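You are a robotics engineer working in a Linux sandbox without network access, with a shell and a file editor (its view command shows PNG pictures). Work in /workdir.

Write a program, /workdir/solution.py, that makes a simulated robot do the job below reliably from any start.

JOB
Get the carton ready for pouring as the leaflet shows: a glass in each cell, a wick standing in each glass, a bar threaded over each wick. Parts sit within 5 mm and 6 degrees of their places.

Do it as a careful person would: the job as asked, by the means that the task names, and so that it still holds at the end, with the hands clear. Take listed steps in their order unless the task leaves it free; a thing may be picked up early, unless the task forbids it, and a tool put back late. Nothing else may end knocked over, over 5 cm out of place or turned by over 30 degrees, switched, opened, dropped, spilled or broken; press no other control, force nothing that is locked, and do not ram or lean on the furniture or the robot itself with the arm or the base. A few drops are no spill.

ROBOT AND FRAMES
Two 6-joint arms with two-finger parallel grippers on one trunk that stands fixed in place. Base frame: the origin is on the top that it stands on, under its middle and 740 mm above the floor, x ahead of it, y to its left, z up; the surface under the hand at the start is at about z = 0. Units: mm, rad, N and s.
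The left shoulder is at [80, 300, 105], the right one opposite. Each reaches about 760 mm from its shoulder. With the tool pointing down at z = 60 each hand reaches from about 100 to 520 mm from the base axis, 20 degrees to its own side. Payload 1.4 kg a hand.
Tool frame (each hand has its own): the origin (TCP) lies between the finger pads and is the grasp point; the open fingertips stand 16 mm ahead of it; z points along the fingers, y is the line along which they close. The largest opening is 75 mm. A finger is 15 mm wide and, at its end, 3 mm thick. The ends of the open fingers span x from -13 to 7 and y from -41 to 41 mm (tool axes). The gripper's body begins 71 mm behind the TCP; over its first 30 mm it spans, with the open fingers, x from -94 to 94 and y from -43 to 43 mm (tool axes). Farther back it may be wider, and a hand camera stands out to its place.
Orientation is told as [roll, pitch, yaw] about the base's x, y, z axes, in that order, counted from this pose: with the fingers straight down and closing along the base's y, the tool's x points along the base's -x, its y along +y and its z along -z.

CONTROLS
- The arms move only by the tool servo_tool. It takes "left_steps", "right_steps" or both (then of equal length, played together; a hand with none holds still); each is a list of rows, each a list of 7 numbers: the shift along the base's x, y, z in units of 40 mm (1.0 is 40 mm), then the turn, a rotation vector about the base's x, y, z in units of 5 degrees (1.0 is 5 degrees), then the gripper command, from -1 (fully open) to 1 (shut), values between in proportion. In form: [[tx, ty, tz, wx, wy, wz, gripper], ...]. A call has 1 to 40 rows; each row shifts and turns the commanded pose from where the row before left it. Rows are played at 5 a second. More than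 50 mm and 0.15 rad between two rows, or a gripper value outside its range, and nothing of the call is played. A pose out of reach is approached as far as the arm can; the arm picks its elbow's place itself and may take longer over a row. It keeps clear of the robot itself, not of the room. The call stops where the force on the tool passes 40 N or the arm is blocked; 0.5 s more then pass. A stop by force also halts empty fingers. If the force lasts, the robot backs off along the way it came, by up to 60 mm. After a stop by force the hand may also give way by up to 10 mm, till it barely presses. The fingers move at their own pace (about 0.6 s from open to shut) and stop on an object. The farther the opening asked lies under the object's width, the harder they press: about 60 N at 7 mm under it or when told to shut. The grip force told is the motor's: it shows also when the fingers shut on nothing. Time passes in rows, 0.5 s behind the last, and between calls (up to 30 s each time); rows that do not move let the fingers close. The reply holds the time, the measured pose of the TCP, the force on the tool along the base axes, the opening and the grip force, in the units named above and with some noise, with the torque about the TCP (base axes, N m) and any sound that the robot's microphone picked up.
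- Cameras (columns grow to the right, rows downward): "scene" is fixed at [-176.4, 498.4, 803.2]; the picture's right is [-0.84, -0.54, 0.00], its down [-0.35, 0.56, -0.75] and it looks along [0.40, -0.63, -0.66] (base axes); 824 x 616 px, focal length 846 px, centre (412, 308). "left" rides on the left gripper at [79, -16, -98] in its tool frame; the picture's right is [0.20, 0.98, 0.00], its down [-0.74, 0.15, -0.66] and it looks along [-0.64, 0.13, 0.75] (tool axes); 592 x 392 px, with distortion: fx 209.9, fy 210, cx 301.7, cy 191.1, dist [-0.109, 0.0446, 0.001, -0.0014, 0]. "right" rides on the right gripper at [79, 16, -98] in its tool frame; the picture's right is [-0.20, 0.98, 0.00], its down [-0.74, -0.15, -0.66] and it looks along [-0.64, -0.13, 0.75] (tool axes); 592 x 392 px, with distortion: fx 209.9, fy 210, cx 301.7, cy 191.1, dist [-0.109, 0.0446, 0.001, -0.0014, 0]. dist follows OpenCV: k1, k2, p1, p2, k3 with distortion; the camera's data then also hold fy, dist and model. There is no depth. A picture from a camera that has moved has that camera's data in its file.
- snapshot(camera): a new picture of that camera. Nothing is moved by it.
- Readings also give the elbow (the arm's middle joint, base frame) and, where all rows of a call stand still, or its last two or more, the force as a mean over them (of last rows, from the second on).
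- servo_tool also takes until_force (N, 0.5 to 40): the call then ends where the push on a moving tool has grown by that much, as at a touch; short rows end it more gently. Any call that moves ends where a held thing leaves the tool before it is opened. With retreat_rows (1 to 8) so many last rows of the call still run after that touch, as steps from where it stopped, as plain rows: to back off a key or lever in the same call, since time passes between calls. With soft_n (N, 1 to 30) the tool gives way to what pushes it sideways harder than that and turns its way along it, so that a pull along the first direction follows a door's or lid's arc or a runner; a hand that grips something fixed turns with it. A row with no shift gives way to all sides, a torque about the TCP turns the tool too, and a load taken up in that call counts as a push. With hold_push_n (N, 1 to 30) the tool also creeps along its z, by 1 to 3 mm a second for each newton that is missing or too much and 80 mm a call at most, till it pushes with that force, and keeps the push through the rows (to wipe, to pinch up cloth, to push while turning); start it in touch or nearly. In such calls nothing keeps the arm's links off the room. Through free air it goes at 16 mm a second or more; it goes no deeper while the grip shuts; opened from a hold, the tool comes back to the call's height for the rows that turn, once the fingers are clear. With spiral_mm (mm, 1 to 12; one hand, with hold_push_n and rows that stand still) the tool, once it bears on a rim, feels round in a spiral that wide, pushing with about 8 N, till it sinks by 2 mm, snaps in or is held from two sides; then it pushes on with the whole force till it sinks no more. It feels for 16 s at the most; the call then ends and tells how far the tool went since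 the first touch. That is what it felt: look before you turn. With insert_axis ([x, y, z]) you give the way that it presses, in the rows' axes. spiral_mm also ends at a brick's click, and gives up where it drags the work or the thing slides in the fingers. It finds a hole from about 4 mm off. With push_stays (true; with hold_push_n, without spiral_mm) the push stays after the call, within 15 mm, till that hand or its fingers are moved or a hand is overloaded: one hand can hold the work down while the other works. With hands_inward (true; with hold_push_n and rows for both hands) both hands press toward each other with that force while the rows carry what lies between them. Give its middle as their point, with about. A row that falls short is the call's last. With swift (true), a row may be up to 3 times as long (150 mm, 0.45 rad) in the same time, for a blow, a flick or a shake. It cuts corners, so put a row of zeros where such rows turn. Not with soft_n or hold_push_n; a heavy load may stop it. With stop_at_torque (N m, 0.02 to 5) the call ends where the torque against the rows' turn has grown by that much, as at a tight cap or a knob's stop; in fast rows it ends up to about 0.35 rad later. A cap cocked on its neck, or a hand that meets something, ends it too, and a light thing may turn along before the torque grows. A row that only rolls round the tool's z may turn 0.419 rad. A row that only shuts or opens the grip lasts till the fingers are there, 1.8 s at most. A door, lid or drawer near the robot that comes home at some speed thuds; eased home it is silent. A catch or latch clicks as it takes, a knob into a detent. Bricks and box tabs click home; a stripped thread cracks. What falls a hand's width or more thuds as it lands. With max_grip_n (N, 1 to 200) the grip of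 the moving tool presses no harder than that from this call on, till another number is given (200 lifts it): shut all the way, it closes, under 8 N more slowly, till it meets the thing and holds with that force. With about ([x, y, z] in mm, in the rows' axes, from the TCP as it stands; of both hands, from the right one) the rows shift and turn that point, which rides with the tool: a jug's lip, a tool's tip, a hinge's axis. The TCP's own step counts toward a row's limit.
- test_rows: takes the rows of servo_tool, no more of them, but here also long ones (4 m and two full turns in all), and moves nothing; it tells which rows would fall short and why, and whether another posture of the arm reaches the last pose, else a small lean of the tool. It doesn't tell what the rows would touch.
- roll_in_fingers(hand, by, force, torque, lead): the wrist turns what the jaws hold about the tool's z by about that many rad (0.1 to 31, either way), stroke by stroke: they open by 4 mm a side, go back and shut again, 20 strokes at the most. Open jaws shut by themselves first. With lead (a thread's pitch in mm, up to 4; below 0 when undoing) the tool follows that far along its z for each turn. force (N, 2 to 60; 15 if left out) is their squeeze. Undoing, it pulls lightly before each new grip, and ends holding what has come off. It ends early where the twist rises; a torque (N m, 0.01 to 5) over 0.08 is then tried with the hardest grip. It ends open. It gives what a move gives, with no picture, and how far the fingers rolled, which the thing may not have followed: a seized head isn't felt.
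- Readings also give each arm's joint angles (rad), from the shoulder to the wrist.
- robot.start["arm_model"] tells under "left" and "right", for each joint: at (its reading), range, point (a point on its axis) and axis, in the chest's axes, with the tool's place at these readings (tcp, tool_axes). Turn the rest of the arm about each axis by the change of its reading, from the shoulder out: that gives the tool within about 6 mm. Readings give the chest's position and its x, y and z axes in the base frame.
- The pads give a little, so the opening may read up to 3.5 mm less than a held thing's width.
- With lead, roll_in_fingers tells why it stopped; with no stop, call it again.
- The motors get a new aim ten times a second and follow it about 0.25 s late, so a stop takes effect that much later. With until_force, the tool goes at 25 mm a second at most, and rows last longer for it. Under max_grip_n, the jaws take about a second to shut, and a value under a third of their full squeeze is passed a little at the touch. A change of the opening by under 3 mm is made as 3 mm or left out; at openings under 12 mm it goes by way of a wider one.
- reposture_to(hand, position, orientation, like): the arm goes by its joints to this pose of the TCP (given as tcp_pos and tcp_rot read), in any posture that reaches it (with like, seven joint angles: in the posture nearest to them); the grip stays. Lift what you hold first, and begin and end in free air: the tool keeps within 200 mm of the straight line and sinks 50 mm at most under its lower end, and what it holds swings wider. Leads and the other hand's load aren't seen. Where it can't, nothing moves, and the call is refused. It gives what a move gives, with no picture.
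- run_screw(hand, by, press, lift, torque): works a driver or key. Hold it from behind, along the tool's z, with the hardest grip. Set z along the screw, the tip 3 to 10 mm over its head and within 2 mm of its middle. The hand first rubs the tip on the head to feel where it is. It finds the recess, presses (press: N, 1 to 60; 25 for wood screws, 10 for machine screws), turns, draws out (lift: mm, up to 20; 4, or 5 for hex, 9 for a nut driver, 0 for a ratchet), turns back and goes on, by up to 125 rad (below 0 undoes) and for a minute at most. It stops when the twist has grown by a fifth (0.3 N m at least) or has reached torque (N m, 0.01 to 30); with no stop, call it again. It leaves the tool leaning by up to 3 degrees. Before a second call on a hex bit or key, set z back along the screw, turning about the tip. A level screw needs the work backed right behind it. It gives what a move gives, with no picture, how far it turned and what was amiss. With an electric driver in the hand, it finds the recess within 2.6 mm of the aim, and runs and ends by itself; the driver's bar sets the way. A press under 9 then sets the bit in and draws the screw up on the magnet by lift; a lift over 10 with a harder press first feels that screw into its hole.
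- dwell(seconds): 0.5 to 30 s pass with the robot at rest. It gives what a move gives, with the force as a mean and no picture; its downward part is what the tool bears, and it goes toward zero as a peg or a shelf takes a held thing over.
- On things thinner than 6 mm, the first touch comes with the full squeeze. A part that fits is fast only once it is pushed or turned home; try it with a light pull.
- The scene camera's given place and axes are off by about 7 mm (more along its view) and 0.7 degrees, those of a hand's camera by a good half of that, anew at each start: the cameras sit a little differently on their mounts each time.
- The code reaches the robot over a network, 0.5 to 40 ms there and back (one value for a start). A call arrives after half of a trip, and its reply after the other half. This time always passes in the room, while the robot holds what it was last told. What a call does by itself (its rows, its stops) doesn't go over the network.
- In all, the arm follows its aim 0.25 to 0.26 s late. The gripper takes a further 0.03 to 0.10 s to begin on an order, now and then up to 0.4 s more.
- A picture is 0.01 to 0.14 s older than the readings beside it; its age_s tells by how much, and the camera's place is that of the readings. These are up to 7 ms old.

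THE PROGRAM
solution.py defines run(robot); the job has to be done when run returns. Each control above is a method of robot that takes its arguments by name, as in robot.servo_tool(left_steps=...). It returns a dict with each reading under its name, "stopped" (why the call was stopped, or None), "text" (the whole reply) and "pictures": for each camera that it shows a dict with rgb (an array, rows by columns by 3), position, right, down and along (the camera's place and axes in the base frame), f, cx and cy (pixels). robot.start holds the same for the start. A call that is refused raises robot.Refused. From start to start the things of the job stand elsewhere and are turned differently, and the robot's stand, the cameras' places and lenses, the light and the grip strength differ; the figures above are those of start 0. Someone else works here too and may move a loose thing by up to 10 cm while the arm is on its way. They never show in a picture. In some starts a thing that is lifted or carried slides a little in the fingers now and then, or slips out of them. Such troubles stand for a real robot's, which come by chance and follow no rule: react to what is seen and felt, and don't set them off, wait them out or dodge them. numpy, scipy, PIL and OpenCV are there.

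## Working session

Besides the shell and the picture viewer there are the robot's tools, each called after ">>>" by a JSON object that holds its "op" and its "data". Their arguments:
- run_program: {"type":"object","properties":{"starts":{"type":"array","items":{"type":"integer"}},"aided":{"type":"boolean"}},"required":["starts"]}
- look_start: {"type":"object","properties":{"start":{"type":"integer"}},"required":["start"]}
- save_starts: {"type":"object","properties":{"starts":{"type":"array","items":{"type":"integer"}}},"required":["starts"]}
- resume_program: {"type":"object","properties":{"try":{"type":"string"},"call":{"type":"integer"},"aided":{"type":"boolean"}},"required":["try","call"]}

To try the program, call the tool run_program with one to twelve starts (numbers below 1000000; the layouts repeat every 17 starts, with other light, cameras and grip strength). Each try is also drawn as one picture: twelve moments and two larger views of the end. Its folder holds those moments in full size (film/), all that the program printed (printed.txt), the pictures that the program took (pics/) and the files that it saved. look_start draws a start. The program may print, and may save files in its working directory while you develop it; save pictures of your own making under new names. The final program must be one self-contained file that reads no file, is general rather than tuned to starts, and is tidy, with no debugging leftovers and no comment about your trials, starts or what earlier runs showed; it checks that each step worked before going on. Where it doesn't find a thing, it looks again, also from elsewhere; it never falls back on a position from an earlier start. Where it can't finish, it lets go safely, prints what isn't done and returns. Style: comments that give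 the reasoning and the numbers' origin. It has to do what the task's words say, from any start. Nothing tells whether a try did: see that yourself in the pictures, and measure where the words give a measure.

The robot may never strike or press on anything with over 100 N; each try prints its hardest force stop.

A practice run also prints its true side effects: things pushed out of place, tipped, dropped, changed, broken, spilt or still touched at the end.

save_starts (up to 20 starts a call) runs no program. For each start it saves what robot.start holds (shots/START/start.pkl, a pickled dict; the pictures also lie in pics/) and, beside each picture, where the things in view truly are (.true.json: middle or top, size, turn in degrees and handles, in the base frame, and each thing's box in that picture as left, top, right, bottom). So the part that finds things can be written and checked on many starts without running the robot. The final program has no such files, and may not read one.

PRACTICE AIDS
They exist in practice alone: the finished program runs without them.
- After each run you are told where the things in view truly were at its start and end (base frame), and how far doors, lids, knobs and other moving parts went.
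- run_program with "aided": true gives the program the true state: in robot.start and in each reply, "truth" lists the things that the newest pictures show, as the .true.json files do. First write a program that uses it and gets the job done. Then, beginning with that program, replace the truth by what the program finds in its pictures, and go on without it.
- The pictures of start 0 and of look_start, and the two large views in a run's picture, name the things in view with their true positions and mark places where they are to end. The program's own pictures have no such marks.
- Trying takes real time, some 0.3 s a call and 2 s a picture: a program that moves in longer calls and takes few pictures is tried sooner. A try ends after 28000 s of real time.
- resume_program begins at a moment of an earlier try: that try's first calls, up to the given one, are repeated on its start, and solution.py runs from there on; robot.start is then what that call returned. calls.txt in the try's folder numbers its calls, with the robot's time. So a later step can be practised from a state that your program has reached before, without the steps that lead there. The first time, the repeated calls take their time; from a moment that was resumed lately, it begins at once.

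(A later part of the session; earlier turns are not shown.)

```bash
cd /workdir; cat src/40_arm.py
```

```text
# ------------------------------------------------------------------------------------------------
# The arms
# ------------------------------------------------------------------------------------------------

JOINTS = [0, 1, 3, 4, 5, 6]                 # the third of the seven readings is no joint
WIDEST = 75.0
TOOL_DOWN = np.diag([-1.0, 1.0, -1.0])

# A finger is a triangular plate, triangulated from its own camera at several openings.  By the
# tool's z: the x of its back edge, and its thickness at its front edge, which is at x = 7.2.
FINGER_Z = [-60, -49, -37, -22.5, -14, -4.5, 4, 10, 15.7]
FINGER_BACK = [-85, -70, -56, -40, -32, -23.3, -15.3, -10, -5]
FINGER_THICKNESS = [25, 20.4, 15.5, 9.6, 6.6, 4.7, 3.3, 2.5, 2]
FINGER_FRONT = 7.2


def finger_points(gap, side, spacing=7.0, top=-60):
    points = []
    for z in np.arange(FINGER_Z[-1], top - 1, -spacing):
        back, thickness = np.interp(z, FINGER_Z, FINGER_BACK), np.interp(z, FINGER_Z, FINGER_THICKNESS)
        across = np.linspace(back, FINGER_FRONT, 2 + int((FINGER_FRONT - back) / (2 * spacing)))
        points.append(grid(across, side * (gap / 2 + np.array([0, thickness])), [z]))
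    return np.concatenate(points)


def finger_edges(gap):
    """The fingers' outline as their camera sees it: front outer edge, back inner edge and tip."""
    parts = []
    for side in (-1, 1):
        z = np.arange(-46, 11, 2.0)
        outer = np.stack([FINGER_FRONT + 0 * z, side * (gap / 2 + np.interp(z, FINGER_Z, FINGER_THICKNESS)), z], 1)
        z = np.arange(-15, 11, 1.2)
        inner = np.stack([np.interp(z, FINGER_Z, FINGER_BACK), side * (gap / 2 + np.interp(z, [-17, 4], [1.4, 0.4])), z], 1)
        tip = grid([5.2], side * (gap / 2 + np.linspace(0.9, 1.3, 6)), [15.2])
        parts += [Edges(outer, np.gradient(outer, axis=0), side * Y, "light"),
                  Edges(inner, np.gradient(inner, axis=0), -side * Y, "light"), Edges(tip, Y, X + Z, "light")]
    return Edges.join(parts)


# The error model of an arm: (name, expected values, standard deviations), as found by fitting it
# to some hundred located pictures.
#   base     step of the whole arm, on top of the scene camera's idea of it
#   zero     offsets of the joints' readings
#   mount    step of the camera on the hand, in tool axes
#   sag      give of the joints per N m of weight
#   lean     play of the joints that the weight takes up
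#   play     play of the joints that a change of direction takes up
ERRORS = [("base", [0, 0, -1, 0, -0.014, 0], [22, 18, 4, 0.006, 0.007, 0.025]),
          ("zero", [0] * 6, [0.01, 0.008, 0.02, 0.05, 0.025, 0.03]),
          ("mount", [0] * 6, [3.5, 3.5, 3.5, 0.006, 0.006, 0.006]),
          ("sag", [0, 0.0008, 0.001, 0.009, 0.01, 0], [1e-5, 0.0004, 0.002, 0.004, 0.004, 1e-5]),
          ("lean", [0, 0, 0, 0.004, 0.001, 0], [1e-5, 0.001, 1e-5, 0.005, 0.002, 1e-5]),
          ("play", [0.0027, 0.001, 0.001, 0.0013, 0.0023, 0.005], [0.001, 0.0007, 0.001, 0.001, 0.0015, 0.005])]
EXPECTED_ERRORS = np.concatenate([row[1] for row in ERRORS])
ERROR_DEVIATIONS = np.concatenate([row[2] for row in ERRORS])
# What that model leaves unexplained in each joint.
JOINT_SCATTER = np.array([1.0, 0.7, 0.7, 1.0, 1.5, 2.5]) * 1e-3
# Rough masses (kg) of the links from the upper arm on; the fitted sag sets their scale.
LINK_MASSES = np.array([0.7, 1.0, 0.5, 0.4, 0.7])
# How far the command must lead each joint before it slides, and how far off it then comes to rest.
FRICTION = np.array([5.5, 16, 13, 11.5, 9, 9]) * 1e-3
LANDING_SCATTER = 2.5e-3


class Linkage:
    """Where an arm's tool truly is at given joint readings, learnt from located pictures."""

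    def __init__(self, start, side, base):
        model = start["arm_model"][side]
        chest = frame_of(place=start["chest position"])
        self.zero_at = np.array(model["at"])[JOINTS]
        self.limits = np.array(model["range"])[JOINTS].T
        self.points = carried(chest, np.array(model["point"])[JOINTS])
        self.axes = unit(np.array(model["axis"])[JOINTS])
        self.tool = chest @ axes_frame(model["tool_axes"], model["tcp"])
        picture = start["pictures"][side]
        camera = axes_frame([picture[name] for name in ("right", "down", "along")], picture["position"])
        self.given_mount = inverse(self.tool) @ camera
        self.given_base = base
        self.expected, self.prior = EXPECTED_ERRORS.copy(), np.diag(ERROR_DEVIATIONS ** 2)
        self.errors, self.doubt = self.expected, self.prior
        self.fixes = {}         # by joint readings: those, the slack, the camera's frame and its information

    def forget(self):
        self.errors, self.doubt, self.fixes = self.expected, self.prior, {}

    @property
    def base(self):
        """The robot's base in the board's frame, as this arm has it."""
        foot = frame_of(place=self.points[0])
        return self.given_base @ stepped(foot, self.errors[:6]) @ inverse(foot)

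    @property
    def mount(self):
        return stepped(self.given_mount, self.errors[12:18])

    @property
    def play(self):
        return np.maximum(self.errors[30:], 1e-3)

    def chain(self, joints, base=np.eye(4)):
        """The tool's frame, and a point and the axis of each joint, for a faultless arm."""
        angles = joints - self.zero_at
        rotations = turn(angles[..., None] * self.axes)
        links = frame_of(rotations, self.points - np.einsum("...jab,jb->...ja", rotations, self.points))
        frame, points, axes = np.broadcast_to(base, angles.shape[:-1] + (4, 4)), [], []
        for j in range(6):
            points.append(frame[..., :3, :3] @ self.points[j] + frame[..., :3, 3])
            axes.append(frame[..., :3, :3] @ self.axes[j])
            frame = frame @ links[..., j, :, :]
        return frame @ self.tool, np.stack(points, -2), np.stack(axes, -2)

    def joint_terms(self, joints, slack):
        """What sag, lean and play are multiplied with; slack is -1 to 1, by the way last turned."""
        tool, points, axes = self.chain(joints)
        hand = carried(tool, np.array([[-40.0, 0, -85]]))
        centres = np.concatenate([(points[..., 1:5, :] + points[..., 2:, :]) / 2, hand], -2)
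        # Joint j bears the links from its own on.
        weights = np.triu(np.ones((6, 5)), -1) * LINK_MASSES * 9.81e-3
        lever = weights @ centres - weights.sum(1)[:, None] * points
        torque = (np.cross(lever, -Z) * axes).sum(-1)
        return torque, np.tanh(torque / 0.03), -slack + 0 * torque

    def true_chain(self, joints, slack=0):
        zero, sag, lean, play = self.errors[6:12], *self.errors[18:].reshape(3, 6)
        torque, side, lag = self.joint_terms(joints, slack)
        return self.chain(joints + zero + sag * torque + lean * side + play * lag, self.base)

    @staticmethod
    def effects(points, axes, place):
        """The step at `place` per rad of each joint, as columns."""
        return np.swapaxes(np.concatenate([np.cross(axes, place[..., None, :] - points), axes], -1), -1, -2)

    def camera(self, joints, slack):
        """The camera's frame, its step per unit of each error, and the covariance of the rest."""
        tool, points, axes = self.true_chain(joints, slack)
        frame = tool @ self.mount
        effects = self.effects(points, axes, frame[..., :3, 3])
        whole = np.zeros(effects.shape)
        whole[..., :3, :3] = whole[..., 3:, 3:] = self.given_base[:3, :3]
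        lever = frame[..., None, :3, 3] - points[..., :1, :]
        whole[..., :3, 3:] = np.swapaxes(np.cross(self.given_base[:3, :3].T, lever), -1, -2)
        mount = np.zeros(effects.shape)
        mount[..., :3, :3] = mount[..., 3:, 3:] = tool[..., :3, :3]
        terms = [effects * term[..., None, :] for term in self.joint_terms(joints, slack)]
        rest = (effects * JOINT_SCATTER ** 2) @ np.swapaxes(effects, -1, -2) + spread_of(0.25, 0.0007)
        return frame, np.concatenate([whole, effects, mount] + terms, -1), rest

    def learn(self):
        """Fits the error model to all fixes; one that disagrees with the rest loses its weight."""
        joints, slack, seen, information = map(np.array, zip(*self.fixes.values()))
        prior = np.linalg.inv(self.prior)
        for _ in range(3):
            frames, effects, rest = self.camera(joints, slack)
            weights = information - information @ np.linalg.solve(information + np.linalg.inv(rest), information)
            misses = step_between(frames, seen)
            squares = np.einsum("ni,nij,nj->n", misses, weights, misses)
            weights /= 1 + squares[:, None, None] / (3 * max(np.median(squares), 6))
            self.doubt = np.linalg.inv(prior + np.einsum("nia,nib->ab", effects, weights @ effects))
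            pull = prior @ (self.expected - self.errors) + np.einsum("nia,nij,nj->a", effects, weights, misses)
            self.errors = self.errors + self.doubt @ pull

    def solve(self, frames, seed=None):
        """Joint readings that bring the tool to these frames, and how far (rad) they stay from the
        joints' ends; that is negative where a frame is out of reach."""
        if seed is None:
            # Elbow up, hand down, and the arm turned toward the frame.
            way = (inverse(self.base) @ frames)[..., :3, 3] - self.points[0]
            seed = np.zeros(frames.shape[:-2] + (6,)) + [0, 0.3, 1.6, 0.9, np.pi / 2, 0]
            seed[..., 0] = np.arctan2(way[..., 1], way[..., 0]) * np.sign(self.axes[0, 2])
        joints = seed + np.zeros(frames.shape[:-2] + (6,))
        scale = np.array([1, 1, 1, 200, 200, 200])     # a rad weighs as much as 200 mm
        for _ in range(20):
            tool, points, axes = self.true_chain(joints)
            miss = step_between(tool, frames) * scale
            if np.abs(miss).max() < 0.02:
                break
            effects = self.effects(points, axes, tool[..., :3, 3]) * scale[:, None]
            back = np.swapaxes(effects, -1, -2)
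            step = np.linalg.solve(back @ effects + 100 * np.eye(6), back @ miss[..., None])[..., 0]
            step /= np.maximum(np.abs(step).max(-1, keepdims=True) / 0.5, 1)
            joints = np.clip(joints + step, *self.limits)
        return joints, np.where(length(miss) < 0.5, self.room(joints), -1.0)

    def room(self, joints):
        """How far (rad) the joints are from their ends.

        The true stops lie 0.035 rad beyond the told range, less the reading's offset.  The arm is
        straight at an elbow reading of 0.3; near that, a few mm of error in its reach make the
        elbow and wrist truly stand far from where they are read.
        """
        low, high = self.limits + [[-0.035], [0.035]] - self.errors[6:12]
        room = np.minimum(joints - np.maximum(low, self.limits[0]), np.minimum(high, self.limits[1]) - joints)
        bend = np.maximum(joints[..., 2] - 0.3, 0.01)
        return np.min([room.min(-1), bend - 0.28, high[3] - joints[..., 3] - 0.03 / bend], 0)


class Arm:
    """One arm with its gripper and camera: its state, and moves that allow for its friction."""

    def __init__(self, robot, side, base):
        self.robot, self.side = robot, side
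        self.linkage = Linkage(robot.start, side, base)
        self.joints, self.slack = self.linkage.zero_at.copy(), np.zeros(6)
        self.read(robot.start)
        self.aim = self.linkage.chain(self.joints)[0]       # the pose last commanded
        self.lead = np.array([-FRICTION, FRICTION])         # for turning down, and up
        self.grip = -1.0
        self.held = None                                    # the part in the fingers,
        self.hold = None                                    # its frame in the tool's,
        self.anchor = None                                  # and that frame's prior (with covariance)
        self.grey = (70, 70, 70)
        self.last_fix = None
        self.fingers_seen = False
        self.lens = View(robot.start["pictures"][side], np.eye(4))
        self.cover_hand(self.lens, inverse(self.linkage.mount), WIDEST)

    def read(self, reply):
        """Takes the joints from a reply; they are rounded to 0.1 degrees, the TCP is finer."""
        joints = np.array(reply[self.side + "_joint angles"])[JOINTS]
        told = frame_of(Rotation.from_euler("xyz", reply[self.side + "_tcp_rot"]).as_matrix() @ TOOL_DOWN,
                        reply[self.side + "_tcp_pos"])
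        tool, points, axes = self.linkage.chain(joints)
        weight = 6e-4 / np.array([0.1] * 3 + [8e-4] * 3)
        effects = self.linkage.effects(points, axes, tool[:3, 3]) * weight[:, None]
        joints += np.linalg.solve(effects.T @ effects + np.eye(6), effects.T @ (step_between(tool, told) * weight))
        self.slack = np.clip(self.slack + (joints - self.joints) / self.linkage.play, -1, 1)
        self.joints, self.gap, self.squeeze = joints, reply[self.side + "_finger_gap"], reply[self.side + "_grip_force"]

    def holds(self, part):
        """Whether the fingers press on such a part; empty ones may stick a wick's width apart."""
        return part.GAPS[0] < self.gap < part.GAPS[1] and self.squeeze > 3

    def correction(self, place):
        """What the last picture showed beyond the error model; it holds near where it was taken."""
        if self.last_fix is None:
            return np.eye(4)
        modelled, seen = self.last_fix
        trust = np.exp(-(length(place - modelled[:3, 3]) / 120) ** 2)
        return stepped(modelled, trust * step_between(modelled, seen)) @ inverse(modelled)

    @property
    def tool(self):
        frame = self.linkage.true_chain(self.joints, self.slack)[0]
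        return self.correction(frame[:3, 3]) @ frame

    def solve(self, frames):
        """Like Linkage.solve, for frames near the present one."""
        place = frames.reshape(-1, 4, 4)[-1, :3, 3]
        return self.linkage.solve(inverse(self.correction(place)) @ frames, self.joints)

    def send(self, rows, **options):
        try:
            reply = self.robot.servo_tool(**{self.side + "_steps": rows}, **options)
        except self.robot.Refused as refusal:
            raise Trouble(f"the {self.side} arm refused to move: {refusal}") from None
        self.read(reply)
        if reply["stopped"]:
            # After a stop the controller commands the measured pose.
            self.aim = self.linkage.chain(self.joints)[0]
            raise Trouble(f"the {self.side} arm {reply['stopped']}")

    def play_rows(self, commands):
        """Plays these joint commands, one a row; rows too long for the controller are split."""
        rows, aims = [], [self.aim]
        for frame in self.linkage.chain(np.array(commands))[0]:
            step = step_between(aims[-1], frame)
            parts = int(max(length(step[:3]) / 48, length(step[3:]) / 0.145)) + 1
            row = np.concatenate([step[:3] / 40, np.degrees(step[3:]) / 5]) / parts
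            rows += [row.tolist() + [self.grip]] * parts
            aims += list(stepped(aims[-1], np.outer(np.arange(1, parts + 1) / parts, step)))
        for first in range(0, len(rows), 40):
            self.send(rows[first:first + 40])
            self.aim = aims[min(first + 40, len(rows))]

    def follow(self, path, pace):
        """Goes through these joint readings at about `pace` mm a row.

        A joint sticks until its command leads it by its friction.  So each joint that has to turn
        gets that lead at once, and loses it again at the end, so that it does not creep on.
        """
        knots = np.vstack([self.joints, path])
        tools = self.linkage.chain(knots)[0]
        spans = np.maximum(length(np.diff(tools[:, :3, 3], axis=0)), 250 * np.abs(np.diff(knots, axis=0)).max(1))
        marks = np.concatenate([[0], np.cumsum(spans + 1e-6)])
        # Half speed in the first and last row eases the start and the stop.
        speeds = np.ones(int(marks[-1] / pace) + 2)
        speeds[[0, -1]] = 0.5
        times = np.concatenate([[0], np.cumsum(speeds)]) / speeds.sum() * marks[-1]
        wanted = np.stack([np.interp(times, marks, column) for column in knots.T], 1)
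        ways = np.sign(np.diff(wanted, axis=0)) * (np.ptp(wanted, axis=0) > 1e-3)
        ways = np.vstack([ways[:1], ways, ways[-1:], 0 * ways[-1:]])
        wanted = np.vstack([wanted, wanted[-1], wanted[-1]])
        self.play_rows(wanted + self.lead.mean(0) + ways * np.diff(self.lead, axis=0) / 2)
        # The friction changes with the posture; what each joint fell short tells how.
        for j in np.flatnonzero(ways[-2]):
            self.lead[int(ways[-2, j] > 0), j] += 0.3 * np.clip(wanted[-1, j] - self.joints[j], -0.012, 0.012)

    def glide(self, goal, pace=6):
        """Moves the tool to a frame near by, along a straight line."""
        start = self.tool
        step = step_between(start, goal)
        shares = np.linspace(0, 1, 2 + int(length(step[:3]) / 10))[1:]
        path, room = self.solve(stepped(start, np.outer(shares, step)))
        if room.min() < 0:
            raise Trouble(f"the {self.side} arm cannot reach there")
        self.follow(path, pace)

    def miss(self, goal, limits, point):
        """The step from a point of the tool to where it is in the goal frame, in multiples of the
        limits (level, in height, and in angle), and the largest of the three."""
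        at = frame_of(place=point)
        miss = step_between(self.tool @ at, goal @ at) / np.repeat(limits, [2, 1, 3])
        return miss, max(length(miss[:2]), abs(miss[2]), length(miss[3:]))

    def settle(self, goal, limits, point=np.zeros(3)):
        """Brings a point of the tool to where it is in the goal frame, within the limits if it can.

        Every joint that moves comes to rest a little off, so each try turns only those that help
        more than that.
        """
        if self.miss(goal, (5, 5, 0.08), point)[1] > 1:
            self.glide(goal)
        scale = 1 / np.repeat(limits, [2, 1, 3])
        for _ in range(6):
            miss, worst = self.miss(goal, limits, point)
            if worst < 1:
                return
            at, (_, points, axes) = self.tool @ frame_of(place=point), self.linkage.true_chain(self.joints, self.slack)
            effects = self.linkage.effects(points, axes, at[:3, 3]) * scale[:, None]
            choices = []
            for moving in list(itertools.product((False, True), repeat=6))[1:]:
                chosen, step = effects[:, list(moving)], np.zeros(6)
                step[list(moving)] = np.linalg.lstsq(chosen, miss, rcond=None)[0]
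                cost = length(miss - effects @ step) ** 2 + (chosen ** 2).sum() * (0.5 * LANDING_SCATTER) ** 2
                choices.append((cost, step))
            step = min(choices, key=lambda choice: choice[0])[1]
            # A joint that reverses has to cross its play before the link follows.
            step += (np.sign(step) - self.slack) * self.linkage.play * (step != 0)
            self.follow([self.joints + step], 4)

    def lower(self, height, point):
        """Brings a point of the tool to this height by the shoulder alone.

        The other joints stay stuck, and near the shoulder's height its arc is all but plumb, so
        this is the truest way down that the arm has.
        """
        place, (_, points, axes) = carried(self.tool, point[None])[0], self.linkage.true_chain(self.joints)
        rise = self.linkage.effects(points, axes, place)[2, 1]
        self.follow([self.joints + np.eye(6)[1] * (height - place[2]) / rise], 3)

    def open_to(self, gap, **options):
        """Works the fingers, and waits till they have come to rest."""
        grip = float(np.clip(1 - 2 * gap / WIDEST, -1, 1))
        if grip != self.grip:
            self.grip = grip
            for _ in range(4):
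                before = self.gap
                self.send([[0] * 6 + [grip]], **options)
                if min(abs(self.gap - before), abs(self.gap - gap)) < 0.6:
                    break

    def body(self, joints, gap):
        """Balls (centres and radii) that enclose the hand, wrist and forearm at these readings."""
        tool, points, _ = self.linkage.true_chain(joints)
        camera = self.linkage.mount[:3, 3]
        fingers = np.concatenate([finger_points(gap, side) for side in (-1, 1)])
        # The slide under the fingers is 100 x 125 mm when open; the camera is a 20 mm cube on a rod.
        slide = grid(np.linspace(-82, -4, 5), np.linspace(-1, 1, 6) * max(38, gap / 2 + 14), [-70, -90])
        rod = np.linspace(camera + [6, 0, -7], [-15, 0, -135], 6)
        motor = grid([-44], [0], [-120, -150, -180])
        forearm = points[..., 3:4, :] + np.linspace(0, 1, 6)[:, None] * (points[..., 2:3, :] - points[..., 3:4, :])
        centres = [carried(tool, np.concatenate([fingers, slide, rod, motor])), points[..., 4:5, :], forearm]
        # All but the fingers are padded by 4 mm.
        radii = np.repeat([0, 17, 22, 13, 40, 42, 46], [len(fingers), len(slide), 1, 5, 3, 1, 6])
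        return np.concatenate(centres, -2), radii

    @property
    def shoulder(self):
        return self.linkage.true_chain(self.joints)[1][1]

    @property
    def column(self):
        """The arm's foot with the shoulder on it."""
        return Solid(self.linkage.base @ frame_of(place=self.linkage.points[0] * [1, 1, 0] + 75 * Z), (75, 52, 52), True)

    @property
    def solids(self):
        """The whole arm, roughly; the fingers come last."""
        tool, points, _ = self.linkage.true_chain(self.joints)
        links = [Solid(frame_of(turn(np.arccos(unit(b - a)[2]) * unit(np.cross(Z, b - a))), (a + b) / 2),
                       (length(b - a) / 2 + 50, 60, 60), True) for a, b in (points[1:3], points[2:4])]
        return [self.column, *links, Solid(tool @ frame_of(place=(0, 0, -130)), (95, 66, 70)),
                Solid(tool @ frame_of(place=(-30, 0, -22)), (50, 60, 38))]

    def raised(self, tools, height, pivots):
        """These frames lifted and tipped as the shoulder alone would, but with the pivots going straight up.

        The wrist cannot bend enough to point straight down above z = 125; this way it need not.
        """
        way = (pivots - self.shoulder) * [1, 1, 0]
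        height = np.asarray(height, float)[..., None]
        tipped = turn(np.cross(way, Z) * height / length(way)[..., None] ** 2)
        return frame_of(tipped, pivots + height * Z) @ frame_of(place=-pivots) @ tools

    def snapshot(self):
        """A new view from this hand, at the frame that the error model expects."""
        picture = self.robot.snapshot(camera=self.side)["pictures"][self.side]
        view = View(picture, self.linkage.camera(self.joints, self.slack)[0])
        view.joints, view.slack, view.gap = self.joints.copy(), self.slack.copy(), self.gap
        return view

    def cover_hand(self, view, tool, gap):
        view.covered[:] = 0
        # Until the fingers have been seen, the camera's 4 mm doubt shifts them by up to 14 px.
        margin = 2 if self.fingers_seen else 14
        for side in (-1, 1):
            for top, bottom in ((-15, 16), (-60, -12)):
                points = finger_points(gap, side, 3.0, top)
                view.cover(carried(tool, points[points[:, 2] < bottom]), margin)
        view.cover(carried(tool, grid([-94, 4], [-66, 66], [-57, -100])), margin)

    def locate(self, view, solids):
        """Locates one of this hand's views on the board, and learns from it; tells what share of the edges it found."""
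        linkage = self.linkage
        view.frame, effects, rest = linkage.camera(view.joints, view.slack)
        self.cover_hand(view, view.frame @ inverse(linkage.mount), view.gap)
        grey = board_grey(view)
        self.grey = self.grey if grey is None else grey
        view.balance(self.grey)
        fit = locate_camera(view, effects @ linkage.doubt @ effects.T + 2 * rest, solids)
        if view.located:
            linkage.fixes[view.joints.tobytes()] = view.joints, view.slack, fit.unbiased, fit.information
            linkage.learn()
        view.tool = view.frame @ inverse(linkage.mount)
        self.last_fix = (linkage.true_chain(view.joints, view.slack)[0], view.tool) if view.located else None
        return fit.share

    def calibrate(self, views, solids):
        """Learns the arm's errors afresh from views of the open hand; tells if they then all agree with the board.

        While the errors are unknown, the first view may snap to the wrong edges and lead the others
        astray; then they find some 60 % of their edges instead of 75 to 90.  So each is tried first.
        """
        def agreement(first, rounds=1):
            self.linkage.forget()
            return np.mean([self.locate(view, solids) for view in views[first:] + views[:first] + views * (rounds - 1)])

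        if not self.fingers_seen:
            self.find_fingers(views)
        return agreement(max(range(len(views)), key=agreement), 2) > 0.68 and self.fingers_seen

    def find_fingers(self, views):
        """Measures the camera's place on the hand by the open fingers' outline in these views.

        The fingers are dark and stand still in the picture, so the brightest that each pixel ever
        was shows them against a light ground.
        """
        linkage, view = self.linkage, views[-1]
        kept = view.frame, view.covered, view.channels
        grey = np.max([each.channels["grey"] for each in views], 0)
        view.channels, view.covered = {"light": np.minimum(grey, 1.8) ** 2.2 / 2.2}, 0 * view.covered
        edges = finger_edges(view.gap)
        dark = cv2.GaussianBlur(np.clip(1.4 - grey, -0.3, 0.3), (0, 0), 1.5)
        spread = np.diag(ERROR_DEVIATIONS[12:18] ** 2)

        def score(steps):
            mounts = inverse(stepped(linkage.given_mount, steps))
            inside, outside = (view.sample(dark, view.pixels(carried(mounts, edges.points + k * unit(edges.high))))
                               for k in (-1.5, 1.5))
            return (inside - outside).sum(1)

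        def observe(frame, reach):
            view.frame = frame
            return [view.measure(edges, reach)]

        start = stepped(linkage.given_mount, climb(score, spread))
        fit = Fit(observe, linkage.given_mount, spread, (4, 3, 2, 2), start, camera=True)
        view.frame, view.covered, view.channels = kept
        if fit.share > 0.7:
            linkage.expected[12:18] = step_between(linkage.given_mount, fit.frame)
            linkage.prior[12:18, 12:18] = fit.spread
            self.fingers_seen = True
```

```bash
cd /workdir; cat src/50_parts.py
```

```text
# ------------------------------------------------------------------------------------------------
# The loose parts.  A part's frame is at its middle, with z along a glass or wick and x along a bar.
# ------------------------------------------------------------------------------------------------

def evidence(views, channel, points, blank=0.1):
    """The mean of a channel at these points over the views that show them; near views count more.

    So many blank views are counted in; that holds down points which few views show.
    """
    total = weight = 0
    for view in views:
        pixels = view.project(points)
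        counts = view.shows(pixels) * np.minimum(view.detail(points) / 0.7, 1) ** 3
        total, weight = total + counts * view.sample(channel, pixels), weight + counts
    return total / (weight + blank)


def ground(points):
    """The height of the board or the table under these points."""
    return BOARD_TOP * (np.abs(points[..., :2]) < BOARD.size[:2]).all(-1)


def headings(count, span=2 * np.pi):
    return turn(np.outer(np.arange(count) * span / count, Z))


def grips_on(spins, heights, tilts, pinches):
    """Frames of the tool in a part's frame, and a cost of each.

    The fingers close across the part's z axis at these heights, with the given point of the tool
    on that axis.  They point down that axis but for the tilt (degrees, away from the camera).
    The first of the pinches is the best one.
    """
    options = grid(spins, heights, np.radians(tilts), range(len(pinches)))
    tools = (spun(options[:, 0], np.outer(options[:, 1], Z)) @ frame_of(turn(np.outer(-options[:, 2], Y)) @ TOOL_DOWN)
             @ frame_of(place=-np.array(pinches, float)[options[:, 3].astype(int)]))
    return tools, 2 * np.abs(options[:, 2] - 0.1) + 4 * options[:, 3]


ALL_AROUND = range(-165, 166, 15)
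# The middle and the two corners of the fingers' ends, for what lies flat on the board.
TIP_PINCHES = [(1, 0, 14), (5, 0, 14.2), (-3, 0, 14.2)]


class Part:
    """What the kinds of parts have in common.  Each kind gives its shape and looks:

    SHAPE    its solids, as (z of the middle, sizes, cone)
    HULL     points on its outside
    FOOT     the point on which it stands
    TWINS    the turns after which it looks the same
    MARKS    (channel, points, weight): how it looks, for a search; the first points are its core
    RESTS    (turns, height of the middle): how it can lie on a level surface, the right way first
    STEP     the spacing of the search's grid
    APART    how near the middles of two of them can be
    SHARE    how much of its outline has to be found; a wrong place yields up to two thirds of that
    ROLL     how unsure its turn about its own axis is (the rim of a glass has eight petals)

    its place in a cell:

    SEAT     the height of its foot there
    REACH    how far off along x it still counts as taking up the cell
    LIFT     how far above its seat it is clear of the cell and of what stands in it

    and how it is handled:

    OPENING  the fingers' gap for taking it; RELEASE that for which there is room in a cell, and
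             NARROW the least that will do where it lies close to something
    GAPS     the least and most that the gap reads while it is held
    FORCE    the grip in N
    SWING    how far it may turn in the fingers, about the tool's axes
    """

    def __init__(self, frame):
        self.frame = frame
        self.spread = self.resting(3, 0.1)          # how well that frame is known
        self.share = self.merit = 0
        self.corrections = 0                        # how often it was set right in its cell
        self.moved = False                          # whether the last look found that it had moved
        self.makeshift = False                      # whether its grip only serves to set it down again

    def __str__(self):
        return type(self).__name__.lower()

    @property
    def place(self):
        return self.frame[:3, 3]

    @property
    def upright(self):
        return tilt_of(self.frame) < 0.6

    @property
    def core(self):
        return carried(self.frame, self.MARKS[0][1])

    @property
    def top(self):
        return carried(self.frame, self.HULL)[:, 2].max()

    @property
    def opening(self):
        return self.NARROW if self.makeshift else self.OPENING if self.cell is None else self.RELEASE

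    def spins(self):
        """The turns about a round part's axis at which the fingers can close level."""
        if self.upright:
            return np.arange(24) * np.pi / 12
        return np.arctan2(self.frame[2, 1], self.frame[2, 0]) + np.array([0, np.pi])

    def grips(self, slants):
        """Frames of the tool in the part's frame, and their costs.  For a makeshift, any from above will do."""
        if not self.makeshift:
            return self.usual_grips(slants)
        grips = self.odd_grips()
        downward = -(self.frame @ grips)[:, 2]
        grips = grips[(np.abs(downward[:, 1]) < 0.55) & (downward[:, 2] > 0.45)]
        downward = -(self.frame @ grips)[:, 2]
        return grips, 10 * np.abs(downward[:, 1]) + 4 * (1 - downward[:, 2]) + length(grips[:, :3, 3]) / 8

    def twin_near(self, frame):
        """The part's frame, turned as near to that one as it can be without a difference to the fingers."""
        twins = self.frame @ frame_of(self.TWINS if self.upright or len(self.RESTS) == 1 else headings(360))
        return twins[np.argmin(length(step_between(frame, twins)[:, 3:]))]

    @property
    def solids(self):
        return [Solid(self.frame @ frame_of(place=z * Z), *shape) for z, *shape in self.SHAPE]

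    @classmethod
    def score(cls, views, frames, blank=0.1):
        """How much the views look as if such a part had each of these frames; 1 at best."""
        return np.concatenate([
            sum(weight * evidence(views, channel, carried(chunk, points), blank).mean(-1)
                for channel, points, weight in cls.MARKS)
            for chunk in np.array_split(frames, len(frames) // 2000 + 1)])

    @classmethod
    def levels(cls, spots):
        """The height at which a part rests over each of these spots."""
        return np.where((np.abs(spots[:, :2]) < CARTON.size[:2]).all(1), cls.SEAT, ground(spots))

    @classmethod
    def home(cls, cell):
        return np.array([0, cell, cls.SEAT + cls.RESTS[0][1]])

    @property
    def cell(self):
        """The cell (its y) that the part takes up, well placed or not; None if it is elsewhere."""
        cell = min(CELLS, key=lambda y: abs(y - self.place[1]))
        inside = (np.abs(self.place - self.home(cell)) < (self.REACH, 28, 22)).all()
        return cell if inside else None

    @property
    def askew(self):
        return length(turn_vector(self.frame[:3, :3] @ self.TWINS)).min()

    @property
    def fault(self):
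        """How far the part is from its place, in multiples of the 5 mm and 6 degrees allowed."""
        if self.cell is None:
            return np.inf
        return max(length(self.place - self.home(self.cell)) / 5, self.askew / np.radians(6))

    @classmethod
    def likely(cls, views, middles, known, blank=0.1):
        """Those of these places that look like such a part and are not taken, the most alike first."""
        core = evidence(views, cls.MARKS[0][0], middles, blank)
        middles = middles[np.argsort(-core)[:(core > 0.4 / (1 + blank / 3)).sum()]]
        for part in known:
            if isinstance(part, cls):
                middles = middles[length(middles[:, None] - part.core).min(1) > cls.APART / 2]
                middles = middles[length(middles - part.place) > cls.APART]
        return middles

    @classmethod
    def level_frames(cls, views, spots, known):
        """Likely frames of a part that rests on the level surface at one of these spots, and their scores."""
        frames = []
        for turns, height in cls.RESTS:
            middles = cls.likely(views, spots + np.outer(cls.levels(spots) + height, Z), known)
            frames.append(frame_of(turns, middles[:2000, None]).reshape(-1, 4, 4))
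        frames = np.concatenate(frames)
        return frames, cls.score(views, frames)

    @classmethod
    def propped_frames(cls, views, spots, known):
        """Likely frames of a part that lies any way over these spots, bred from random ones, and their scores.

        A single view fits a part anywhere along its line of sight, so two blank ones are counted in.
        """
        middles = cls.likely(views, (spots + np.arange(4, 110, cls.STEP)[:, None, None] * Z).reshape(-1, 3), known, 2)
        chance, count = np.random.default_rng(0), min(60000, 20 * len(middles))
        frames = frame_of(turn(chance.normal(size=(count, 3)) * 2),
                          middles[(chance.random(count) ** 3 * len(middles)).astype(int)])
        for size in (8, 6, 4, 3, 2):
            frames = frames[np.argsort(-cls.score(views, frames, 2))]
            # Only the best of each 10 mm cube breeds, so that one false spot does not take over.
            firsts = np.unique(np.round(frames[:, :3, 3] / 10), axis=0, return_index=True)[1]
            parents = np.repeat(frames[np.sort(firsts)[:300]], 50, 0)
            steps = chance.normal(size=(len(parents), 6)) * chance.random((len(parents), 1))
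            frames = stepped(parents, steps * np.repeat([size, size / 40], 3))
        return frames, 1.6 * cls.score(views, frames, 2)

    @classmethod
    def search(cls, views, spots, solids, known, count, dropped):
        """Up to `count` parts of this kind besides the known ones; a dropped one may be propped up."""
        found, solids = [], solids + [solid for part in known for solid in part.solids]
        for propped in [False] + [True] * dropped:
            frames, scores = (cls.propped_frames if propped else cls.level_frames)(views, spots, known)
            tries = 0
            while tries < 8 + 4 * count and scores.max(initial=0) > 0.25:
                part = cls(frames[np.argmax(scores)])
                alike = frames[:, :3, 2] @ part.frame[:3, 2] > 0.8
                scores[alike & (length(frames[:, :3, 3] - part.place) < 3 * cls.STEP)] = 0
                if any(map(part.overlaps, known)):
                    continue
                tries, free = tries + 1, propped * spread_of(3, 0.08)
                part.polish(views, part.resting(cls.STEP, 0.15) + free)
                if (not part.fit(views, part.resting(3, 0.1) + free, solids)
                        or len(part.best_views(views, solids)) <= propped
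                        or any(map(part.overlaps, known)) or (propped and not part.borne(solids))):
                    continue
                # A free pose can bend to anything, so it has to be clearly the better one.
                part.merit = part.share * cls.score(views, part.frame[None])[0] - 0.1 * propped
                rivals = [other for other in found if part.overlaps(other)]
                if all(part.merit > other.merit for other in rivals):
                    found = [other for other in found if other not in rivals] + [part]
                scores[alike & (length(frames[:, :3, 3] - part.place) < cls.APART)] = 0
        found = [part for part in found if part.merit > 0.45 * cls.SHARE]
        return sorted(found, key=lambda part: -part.merit)[:count]

    def borne(self, solids):
        """Whether a free pose is credible: it touches something, but is not inside it."""
        points = np.concatenate([carried(self.frame, self.HULL), self.core])
        hard = min(solid.distance(points).min() for solid in [TABLE, BOARD] + solids if solid is not CARTON)
        touch = min(solid.distance(points).min() for solid in [CARTON] + RAILS + STOPS)
        return hard > -3 and min(hard, touch) < 4

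    def overlaps(self, other):
        near = length(self.core[:, None] - other.core).min(1) < self.APART / 2 + 2
        return type(other) is type(self) and near.mean() > 0.3

    def resting(self, shift, spin):
        """The covariance of this part's step if it only slides and turns on what bears it."""
        return spread_of((shift, shift, 0.15), (0.003, 0.003, spin)) + spread_of(0, (0, 0, self.ROLL), self.frame[:3, :3])

    def polish(self, views, spread):
        near = sorted(views, key=lambda view: -view.detail(self.place) * view.shows(view.project(self.place)))
        self.frame = stepped(self.frame, climb(lambda steps: 150 * self.score(near[:5], stepped(self.frame, steps)),
                                               spread, count=200))

    def outline(self, views, solids, frame, reach):
        return [view.measure(edges.placed(frame), reach, solids) for view in views
                for edges in self.edges(carried(inverse(frame), view.eye[None])[0])]

    def best_views(self, views, solids):
        return sorted((view for view in views if self.shown(view, solids) > 0.3), key=lambda view: -view.detail(self.place))[:6]

    def fit(self, views, spread, solids):
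        """Fits the part's outline to those of these views that show it well; tells if it is there."""
        views = self.best_views(views, solids)
        if not views:
            return False
        fit = self.refit(views, solids, spread, (4, 3, 2, 2))
        self.frame, self.spread, self.share = fit.frame, fit.spread + self.resting(0.3, 0.01), fit.share
        return fit.share > self.SHARE and fit.count >= 12

    def refit(self, views, solids, spread, reaches=(2, 2, 2), step=np.zeros(6)):
        return Fit(lambda frame, reach: self.outline(views, solids, frame, reach), self.frame, spread, reaches,
                   stepped(self.frame, step))

    def track(self, views, slack, solids, blur=0.3):
        """Updates the part from these views, and tells if it is there.

        Either it has stayed as it was, or it has moved by a step with the covariance `slack`.  An
        outline easily snaps to the wrong edges, so a move is sought from many starts, and is
        believed only if it explains clearly more.
        """
        fit, prior, self.moved = self.refit(views, solids, self.spread), self.spread, False
        self.merits = fit.merit, 0
        if fit.merit < 0.75:
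            steps = np.random.default_rng(0).multivariate_normal(np.zeros(6), slack, 20, method="eigh")
            best = max((self.refit(views, solids, prior + slack, (6, 4, 2, 2), step) for step in [np.zeros(6), *steps, *-steps]),
                       key=lambda fit: fit.merit)
            self.merits = fit.merit, best.merit; self.sizes = fit.size, best.size; self.fits = fit, best
            # By chance, as on a glint, up to 7 more points are found; a true slide gains over 20.
            if best.merit - fit.merit > max(0.1, 8 / min(fit.size, best.size)):
                fit, prior, self.moved = best, prior + slack, True
        self.share = fit.share
        if fit.share < 0.8 * self.SHARE or fit.count < 10:
            return False
        # Even a perfect fit is off by `blur` mm.  Along a single line of sight only the part's size
        # tells, which is good to 0.7 % of the distance.
        sight = np.concatenate([0.007 * (self.place - views[0].eye), [0, 0, 0]]) / len(views)
        gain = prior @ np.linalg.inv(prior + fit.scatter + spread_of(blur, 0.006) + np.outer(sight, sight))
        self.frame = stepped(self.frame, gain @ step_between(self.frame, fit.unbiased))
        self.spread = prior - gain @ prior
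        return True

    def shown(self, view, solids):
        """What share of the part this view has in plain sight, near enough to tell."""
        points = self.core
        seen = view.shows(view.project(points)) & (view.detail(points) > 0.44)
        for solid in solids:
            seen &= ~solid.hides(view.eye, points)
        return seen.mean()


def rim_points(angle):
    """The middle of the rim: eight petals, triangulated from some hundred pictures to 0.1 mm."""
    petal = np.abs(np.cos(4 * angle))
    radius = 22.66 + 2.91 * petal
    return np.stack([radius * np.cos(angle), radius * np.sin(angle), 27.5 + 2.8 * petal], -1)


class Glass(Part):
    SHAPE = [(0, (30, 19.7, 26), True, 3), (-27, (3, 19.7, 20.3), True)]
    HULL = np.concatenate([ring(19.7, -30, 8), ring(23, 0, 8), ring(26, 30, 12)])
    ANGLES = (np.arange(48) + 0.5) * np.pi / 24
    RIM = Edges(rim_points(ANGLES), rim_points(ANGLES + 0.01) - rim_points(ANGLES - 0.01), Z, "blue", ridge=True)
    MARKS = [("glass", np.concatenate([ring(14, 24, 6), ring(10, 0, 3), ring(8, -20, 3)]), 0.5),
             ("rim", RIM.points[::2], 0.8)]
    # On its side a glass lies on its wall, which flares by 6 degrees.
    RESTS = [(headings(3, np.pi / 4), 30), (headings(24) @ turn(np.radians(84) * Y), 21.5)]
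    STEP, APART, ROLL, SHARE = 5, 36, 0.3, 0.35
    GAPS, OPENING, RELEASE, NARROW, FORCE = (40, 56), 75, 64, 62, 25
    REACH = 24
    SWING = (0.04, 0.09, 0.06)
    FOOT, LIFT, SEAT = -30 * Z, 48, CELL_FLOOR
    TWINS = headings(8)

    def edges(self, eye):
        """The rim's bright line; and as that may be faint, the outline of the teal body."""
        near, rim, rise = unit(eye * [1, 1, 0]), self.RIM, unit(eye - 29 * Z)[2]
        # Seen from its foot, through all its length, the glass bends its own outline by up to 6 mm.
        bent = 15 * max(-0.6 - rise, 0)
        # The teal ends 0.6 mm beyond that half of the rim which stands out against the ground.
        outward = np.sign(rise) * unit(np.cross(rim.along, eye - rim.points))
        brim = Edges(rim.points + 0.6 * outward, rim.along, -outward, "teal", soft=0.6 + bent)
        edges = [brim.only(np.sign(rise) * rim.points @ near < -5)] + [rim] * int(rise > 0.1)
        if rise < 0.65:
            # It fades out just inside the bulging wall, 2 mm sooner against wood, and 3 mm over the foot.
            waist = 21.2 if ground(self.place) else 19.2
            side, z = np.cross(Z, near), np.linspace(-22, 22, 8)
            walls = [np.outer(z, Z) + np.outer(waist + 0.14 * z - 0.0012 * z * z, s * side) for s in (-1, 1)]
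            parts = [Edges(wall, np.gradient(wall, axis=0), -wall, "teal", soft=2.5 + bent) for wall in walls]
            angles = np.linspace(-0.8, 0.8, 5)
            outward = np.sign(eye[2] + 27) * (np.outer(np.cos(angles), near) + np.outer(np.sin(angles), side))
            edges.append(Edges.join(parts + [Edges(16 * outward - 27 * Z, np.cross(Z, outward), Z)]))
        return edges

    def usual_grips(self, slants):
        if self.upright:
            return grips_on(self.spins(), [21], [-15, -5, 5, 15, 25], [(-3, 0, 0)])
        return grips_on(self.spins(), [12, 19], slants, [(-3, 0, 0), (-3, 0, 4)])

    def odd_grips(self):
        return grips_on(np.radians(range(0, 360, 15)), [-18, 0, 19], ALL_AROUND, [(-3, 0, 0), (-1, 0, 7)])[0]


class Wick(Part):
    SHAPE = [(-44, (2, 10, 10), True), (0, (46, 1.5, 1.5), True)]
    HULL = np.concatenate([ring(10, -46, 8), np.outer(np.linspace(-30, 46, 8), Z)])
    ROD = np.outer(np.linspace(-36, 43, 12), Z)
    MARKS = [("wick", ROD, 0.8), ("paper", ring(6, -45, 4), 0.2),
             ("wick", np.concatenate([ring(8, z, 4) for z in (-15, 10, 35)] + [np.outer([52, 56, 60], Z)]), -0.5)]
    # On its side a wick rests on the edge of its tab and on its tip.
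    RESTS = [(headings(1), 46), (headings(90) @ turn(np.radians(95.5) * Y), 5.7)]
    STEP, APART, ROLL, SHARE = 2.5, 12, 0, 0.62
    GAPS, OPENING, RELEASE, NARROW, FORCE = (0.4, 4), 36, 26, 14, 12
    REACH = 24
    SWING = (0.01, 0.09, 0.01)
    FOOT, LIFT, SEAT = -46 * Z, 70, CELL_FLOOR + 7
    TWINS = headings(24)

    @property
    def askew(self):
        return tilt_of(self.frame)

    def edges(self, eye):
        side, tab = unit(np.cross(Z, eye) + 1e-9), ring(1, 0, 28)
        flanks = [Edges.line(s * side - 36 * Z, s * side + 46 * Z, -s * side, 5, channel="pale")
                  for s in (-1, 1)]
        tip = Edges(np.outer([-0.2, -0.1, 0.1, 0.2], side) + 46.4 * Z, side, -Z, "pale")
        brim = 9.75 * tab - 45.05 * Z, np.cross(Z, tab), -tab
        if tilt_of(self.frame) < 0.4:
            return [Edges.join(flanks + [tip, Edges(*brim, "pale")])]
        # The tab is a mirror.  Unless it faces the lamps, it may be of any shade, even the board's.
        return [Edges.join(flanks + [tip]), Edges(*brim, "colour", soft=0.1)]

    def usual_grips(self, slants):
        if self.upright:
            return grips_on(self.spins(), [35], [-5, 5, 15, 25], [(-2, 0, 6)])
        return grips_on(self.spins(), [-20, -5, 10], slants, [(2, 0, 12), (0, 0, 13.5)])

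    def odd_grips(self):
        return grips_on(np.radians(range(0, 360, 10)), range(-32, 41, 12), ALL_AROUND, [(2, 0, 12), (5, 0, 14.2)])[0]


class Bar(Part):
    SHAPE = [(0, (45, 12, 3), False)]
    HULL = grid(np.linspace(-45, 45, 7), [-12, 12], [-3, 3])
    MARKS = [("bar", grid([-38, -24, -10, 10, 24, 38], [-8, 8], [3]), 1),
             ("bar", np.concatenate([grid([-40, -15, 0, 15, 40], [-18, 18], [3]), grid([-51, 51], [-6, 6], [3])]), -0.8)]
    RESTS = [(headings(18, np.pi), 3)]
    STEP, APART, ROLL, SHARE = 4, 20, 0, 0.64
    GAPS, OPENING, RELEASE, NARROW, FORCE = (20, 27), 46, 31, 31, 18
    REACH = 45
    SWING = (0.02, 0.09, 0.02)
    FOOT, LIFT, SEAT = -3 * Z, 55, CELL_FLOOR + 60
    TWINS = headings(2)
    CORNERS = [(45, -6.5), (45, 6.5), (39.5, 12), (-39.5, 12), (-45, 6.5), (-45, -6.5), (-39.5, -12), (39.5, -12)]
    TOP = Edges.loop(np.column_stack([CORNERS, [3] * 8]), 1, 2.5, trim=1.5, channel="colour")
    HOLE = Edges(ring(3.9, 3, 16), np.cross(Z, ring(1, 0, 16)), ring(1, 0, 16), "light")

    @classmethod
    def levels(cls, spots):
        between = (np.abs(spots[:, 0]) < 114) & (np.abs(spots[:, 1] + 295) < 30)
        return np.where(between, RAIL_TOP, super().levels(spots))

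    def edges(self, eye):
        # Where the side faces the camera, the top's bright face ends at a 0.6 mm bevel.
        facing = ((self.TOP.points - eye) * self.TOP.high).sum(1) / abs(eye[2])
        inset = 0.6 * np.clip(0.3 + facing / 0.4, 0, 1) * (facing > -0.02)
        top = Edges(self.TOP.points + inset[:, None] * self.TOP.high, self.TOP.along, self.TOP.high, "colour")
        # The hole's far wall is as bright as the top.
        lower = Edges(self.TOP.points + 0.3 * self.TOP.high - 5.6 * Z, self.TOP.along, self.TOP.high, "colour")
        return [Edges.join([top, lower.only(facing > 0.3)]), self.HOLE.only(self.HOLE.high @ unit(eye * [1, 1, 0]) > -0.1)]

    def usual_grips(self, slants):
        return grips_on([0, np.pi], [0], [-5, 5, 15, 25], [(-1, 0, 7.5)] + TIP_PINCHES)

    def odd_grips(self):
        spins = np.radians([-12, 0, 12, 168, 180, 192])
        grips = grips_on(spins, range(-36, 37, 12), ALL_AROUND, [(0, 0, 10)] + TIP_PINCHES)[0]
        return frame_of(turn(np.pi / 2 * Y)) @ grips


KINDS = (Glass, Wick, Bar)


def find_leaflet(views):
    """The leaflet as a solid: a 420 x 297 mm sheet that leans back by 27 degrees, behind the carton."""
    lean = frame_of(turn(np.radians(27) * Y))
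    inside, outside = (np.concatenate([grid([0], [-210 - out, 210 + out], np.linspace(15, 120, 8)),
                                       grid([0], np.linspace(-200, 200, 12), [2 - out])]) for out in (-5, 5))

    def score(frames):
        return sum(sign * evidence(views, "paper", carried(frames @ lean, points)).mean(-1)
                   for sign, points in ((1, inside), (-1, outside)))

    spots = grid(np.arange(150, 280, 4), np.arange(-120, 121, 4), [0])
    frame = frame_of(place=spots[np.argmax(score(frame_of(place=spots)))])
    frame = stepped(frame, climb(lambda steps: 200 * score(stepped(frame, steps)), spread_of((4, 4, 0.01), (1e-4, 1e-4, 0.04))))
    return Solid(frame @ lean @ frame_of(place=(60, 0, 110)), (63, 212, 190))
```

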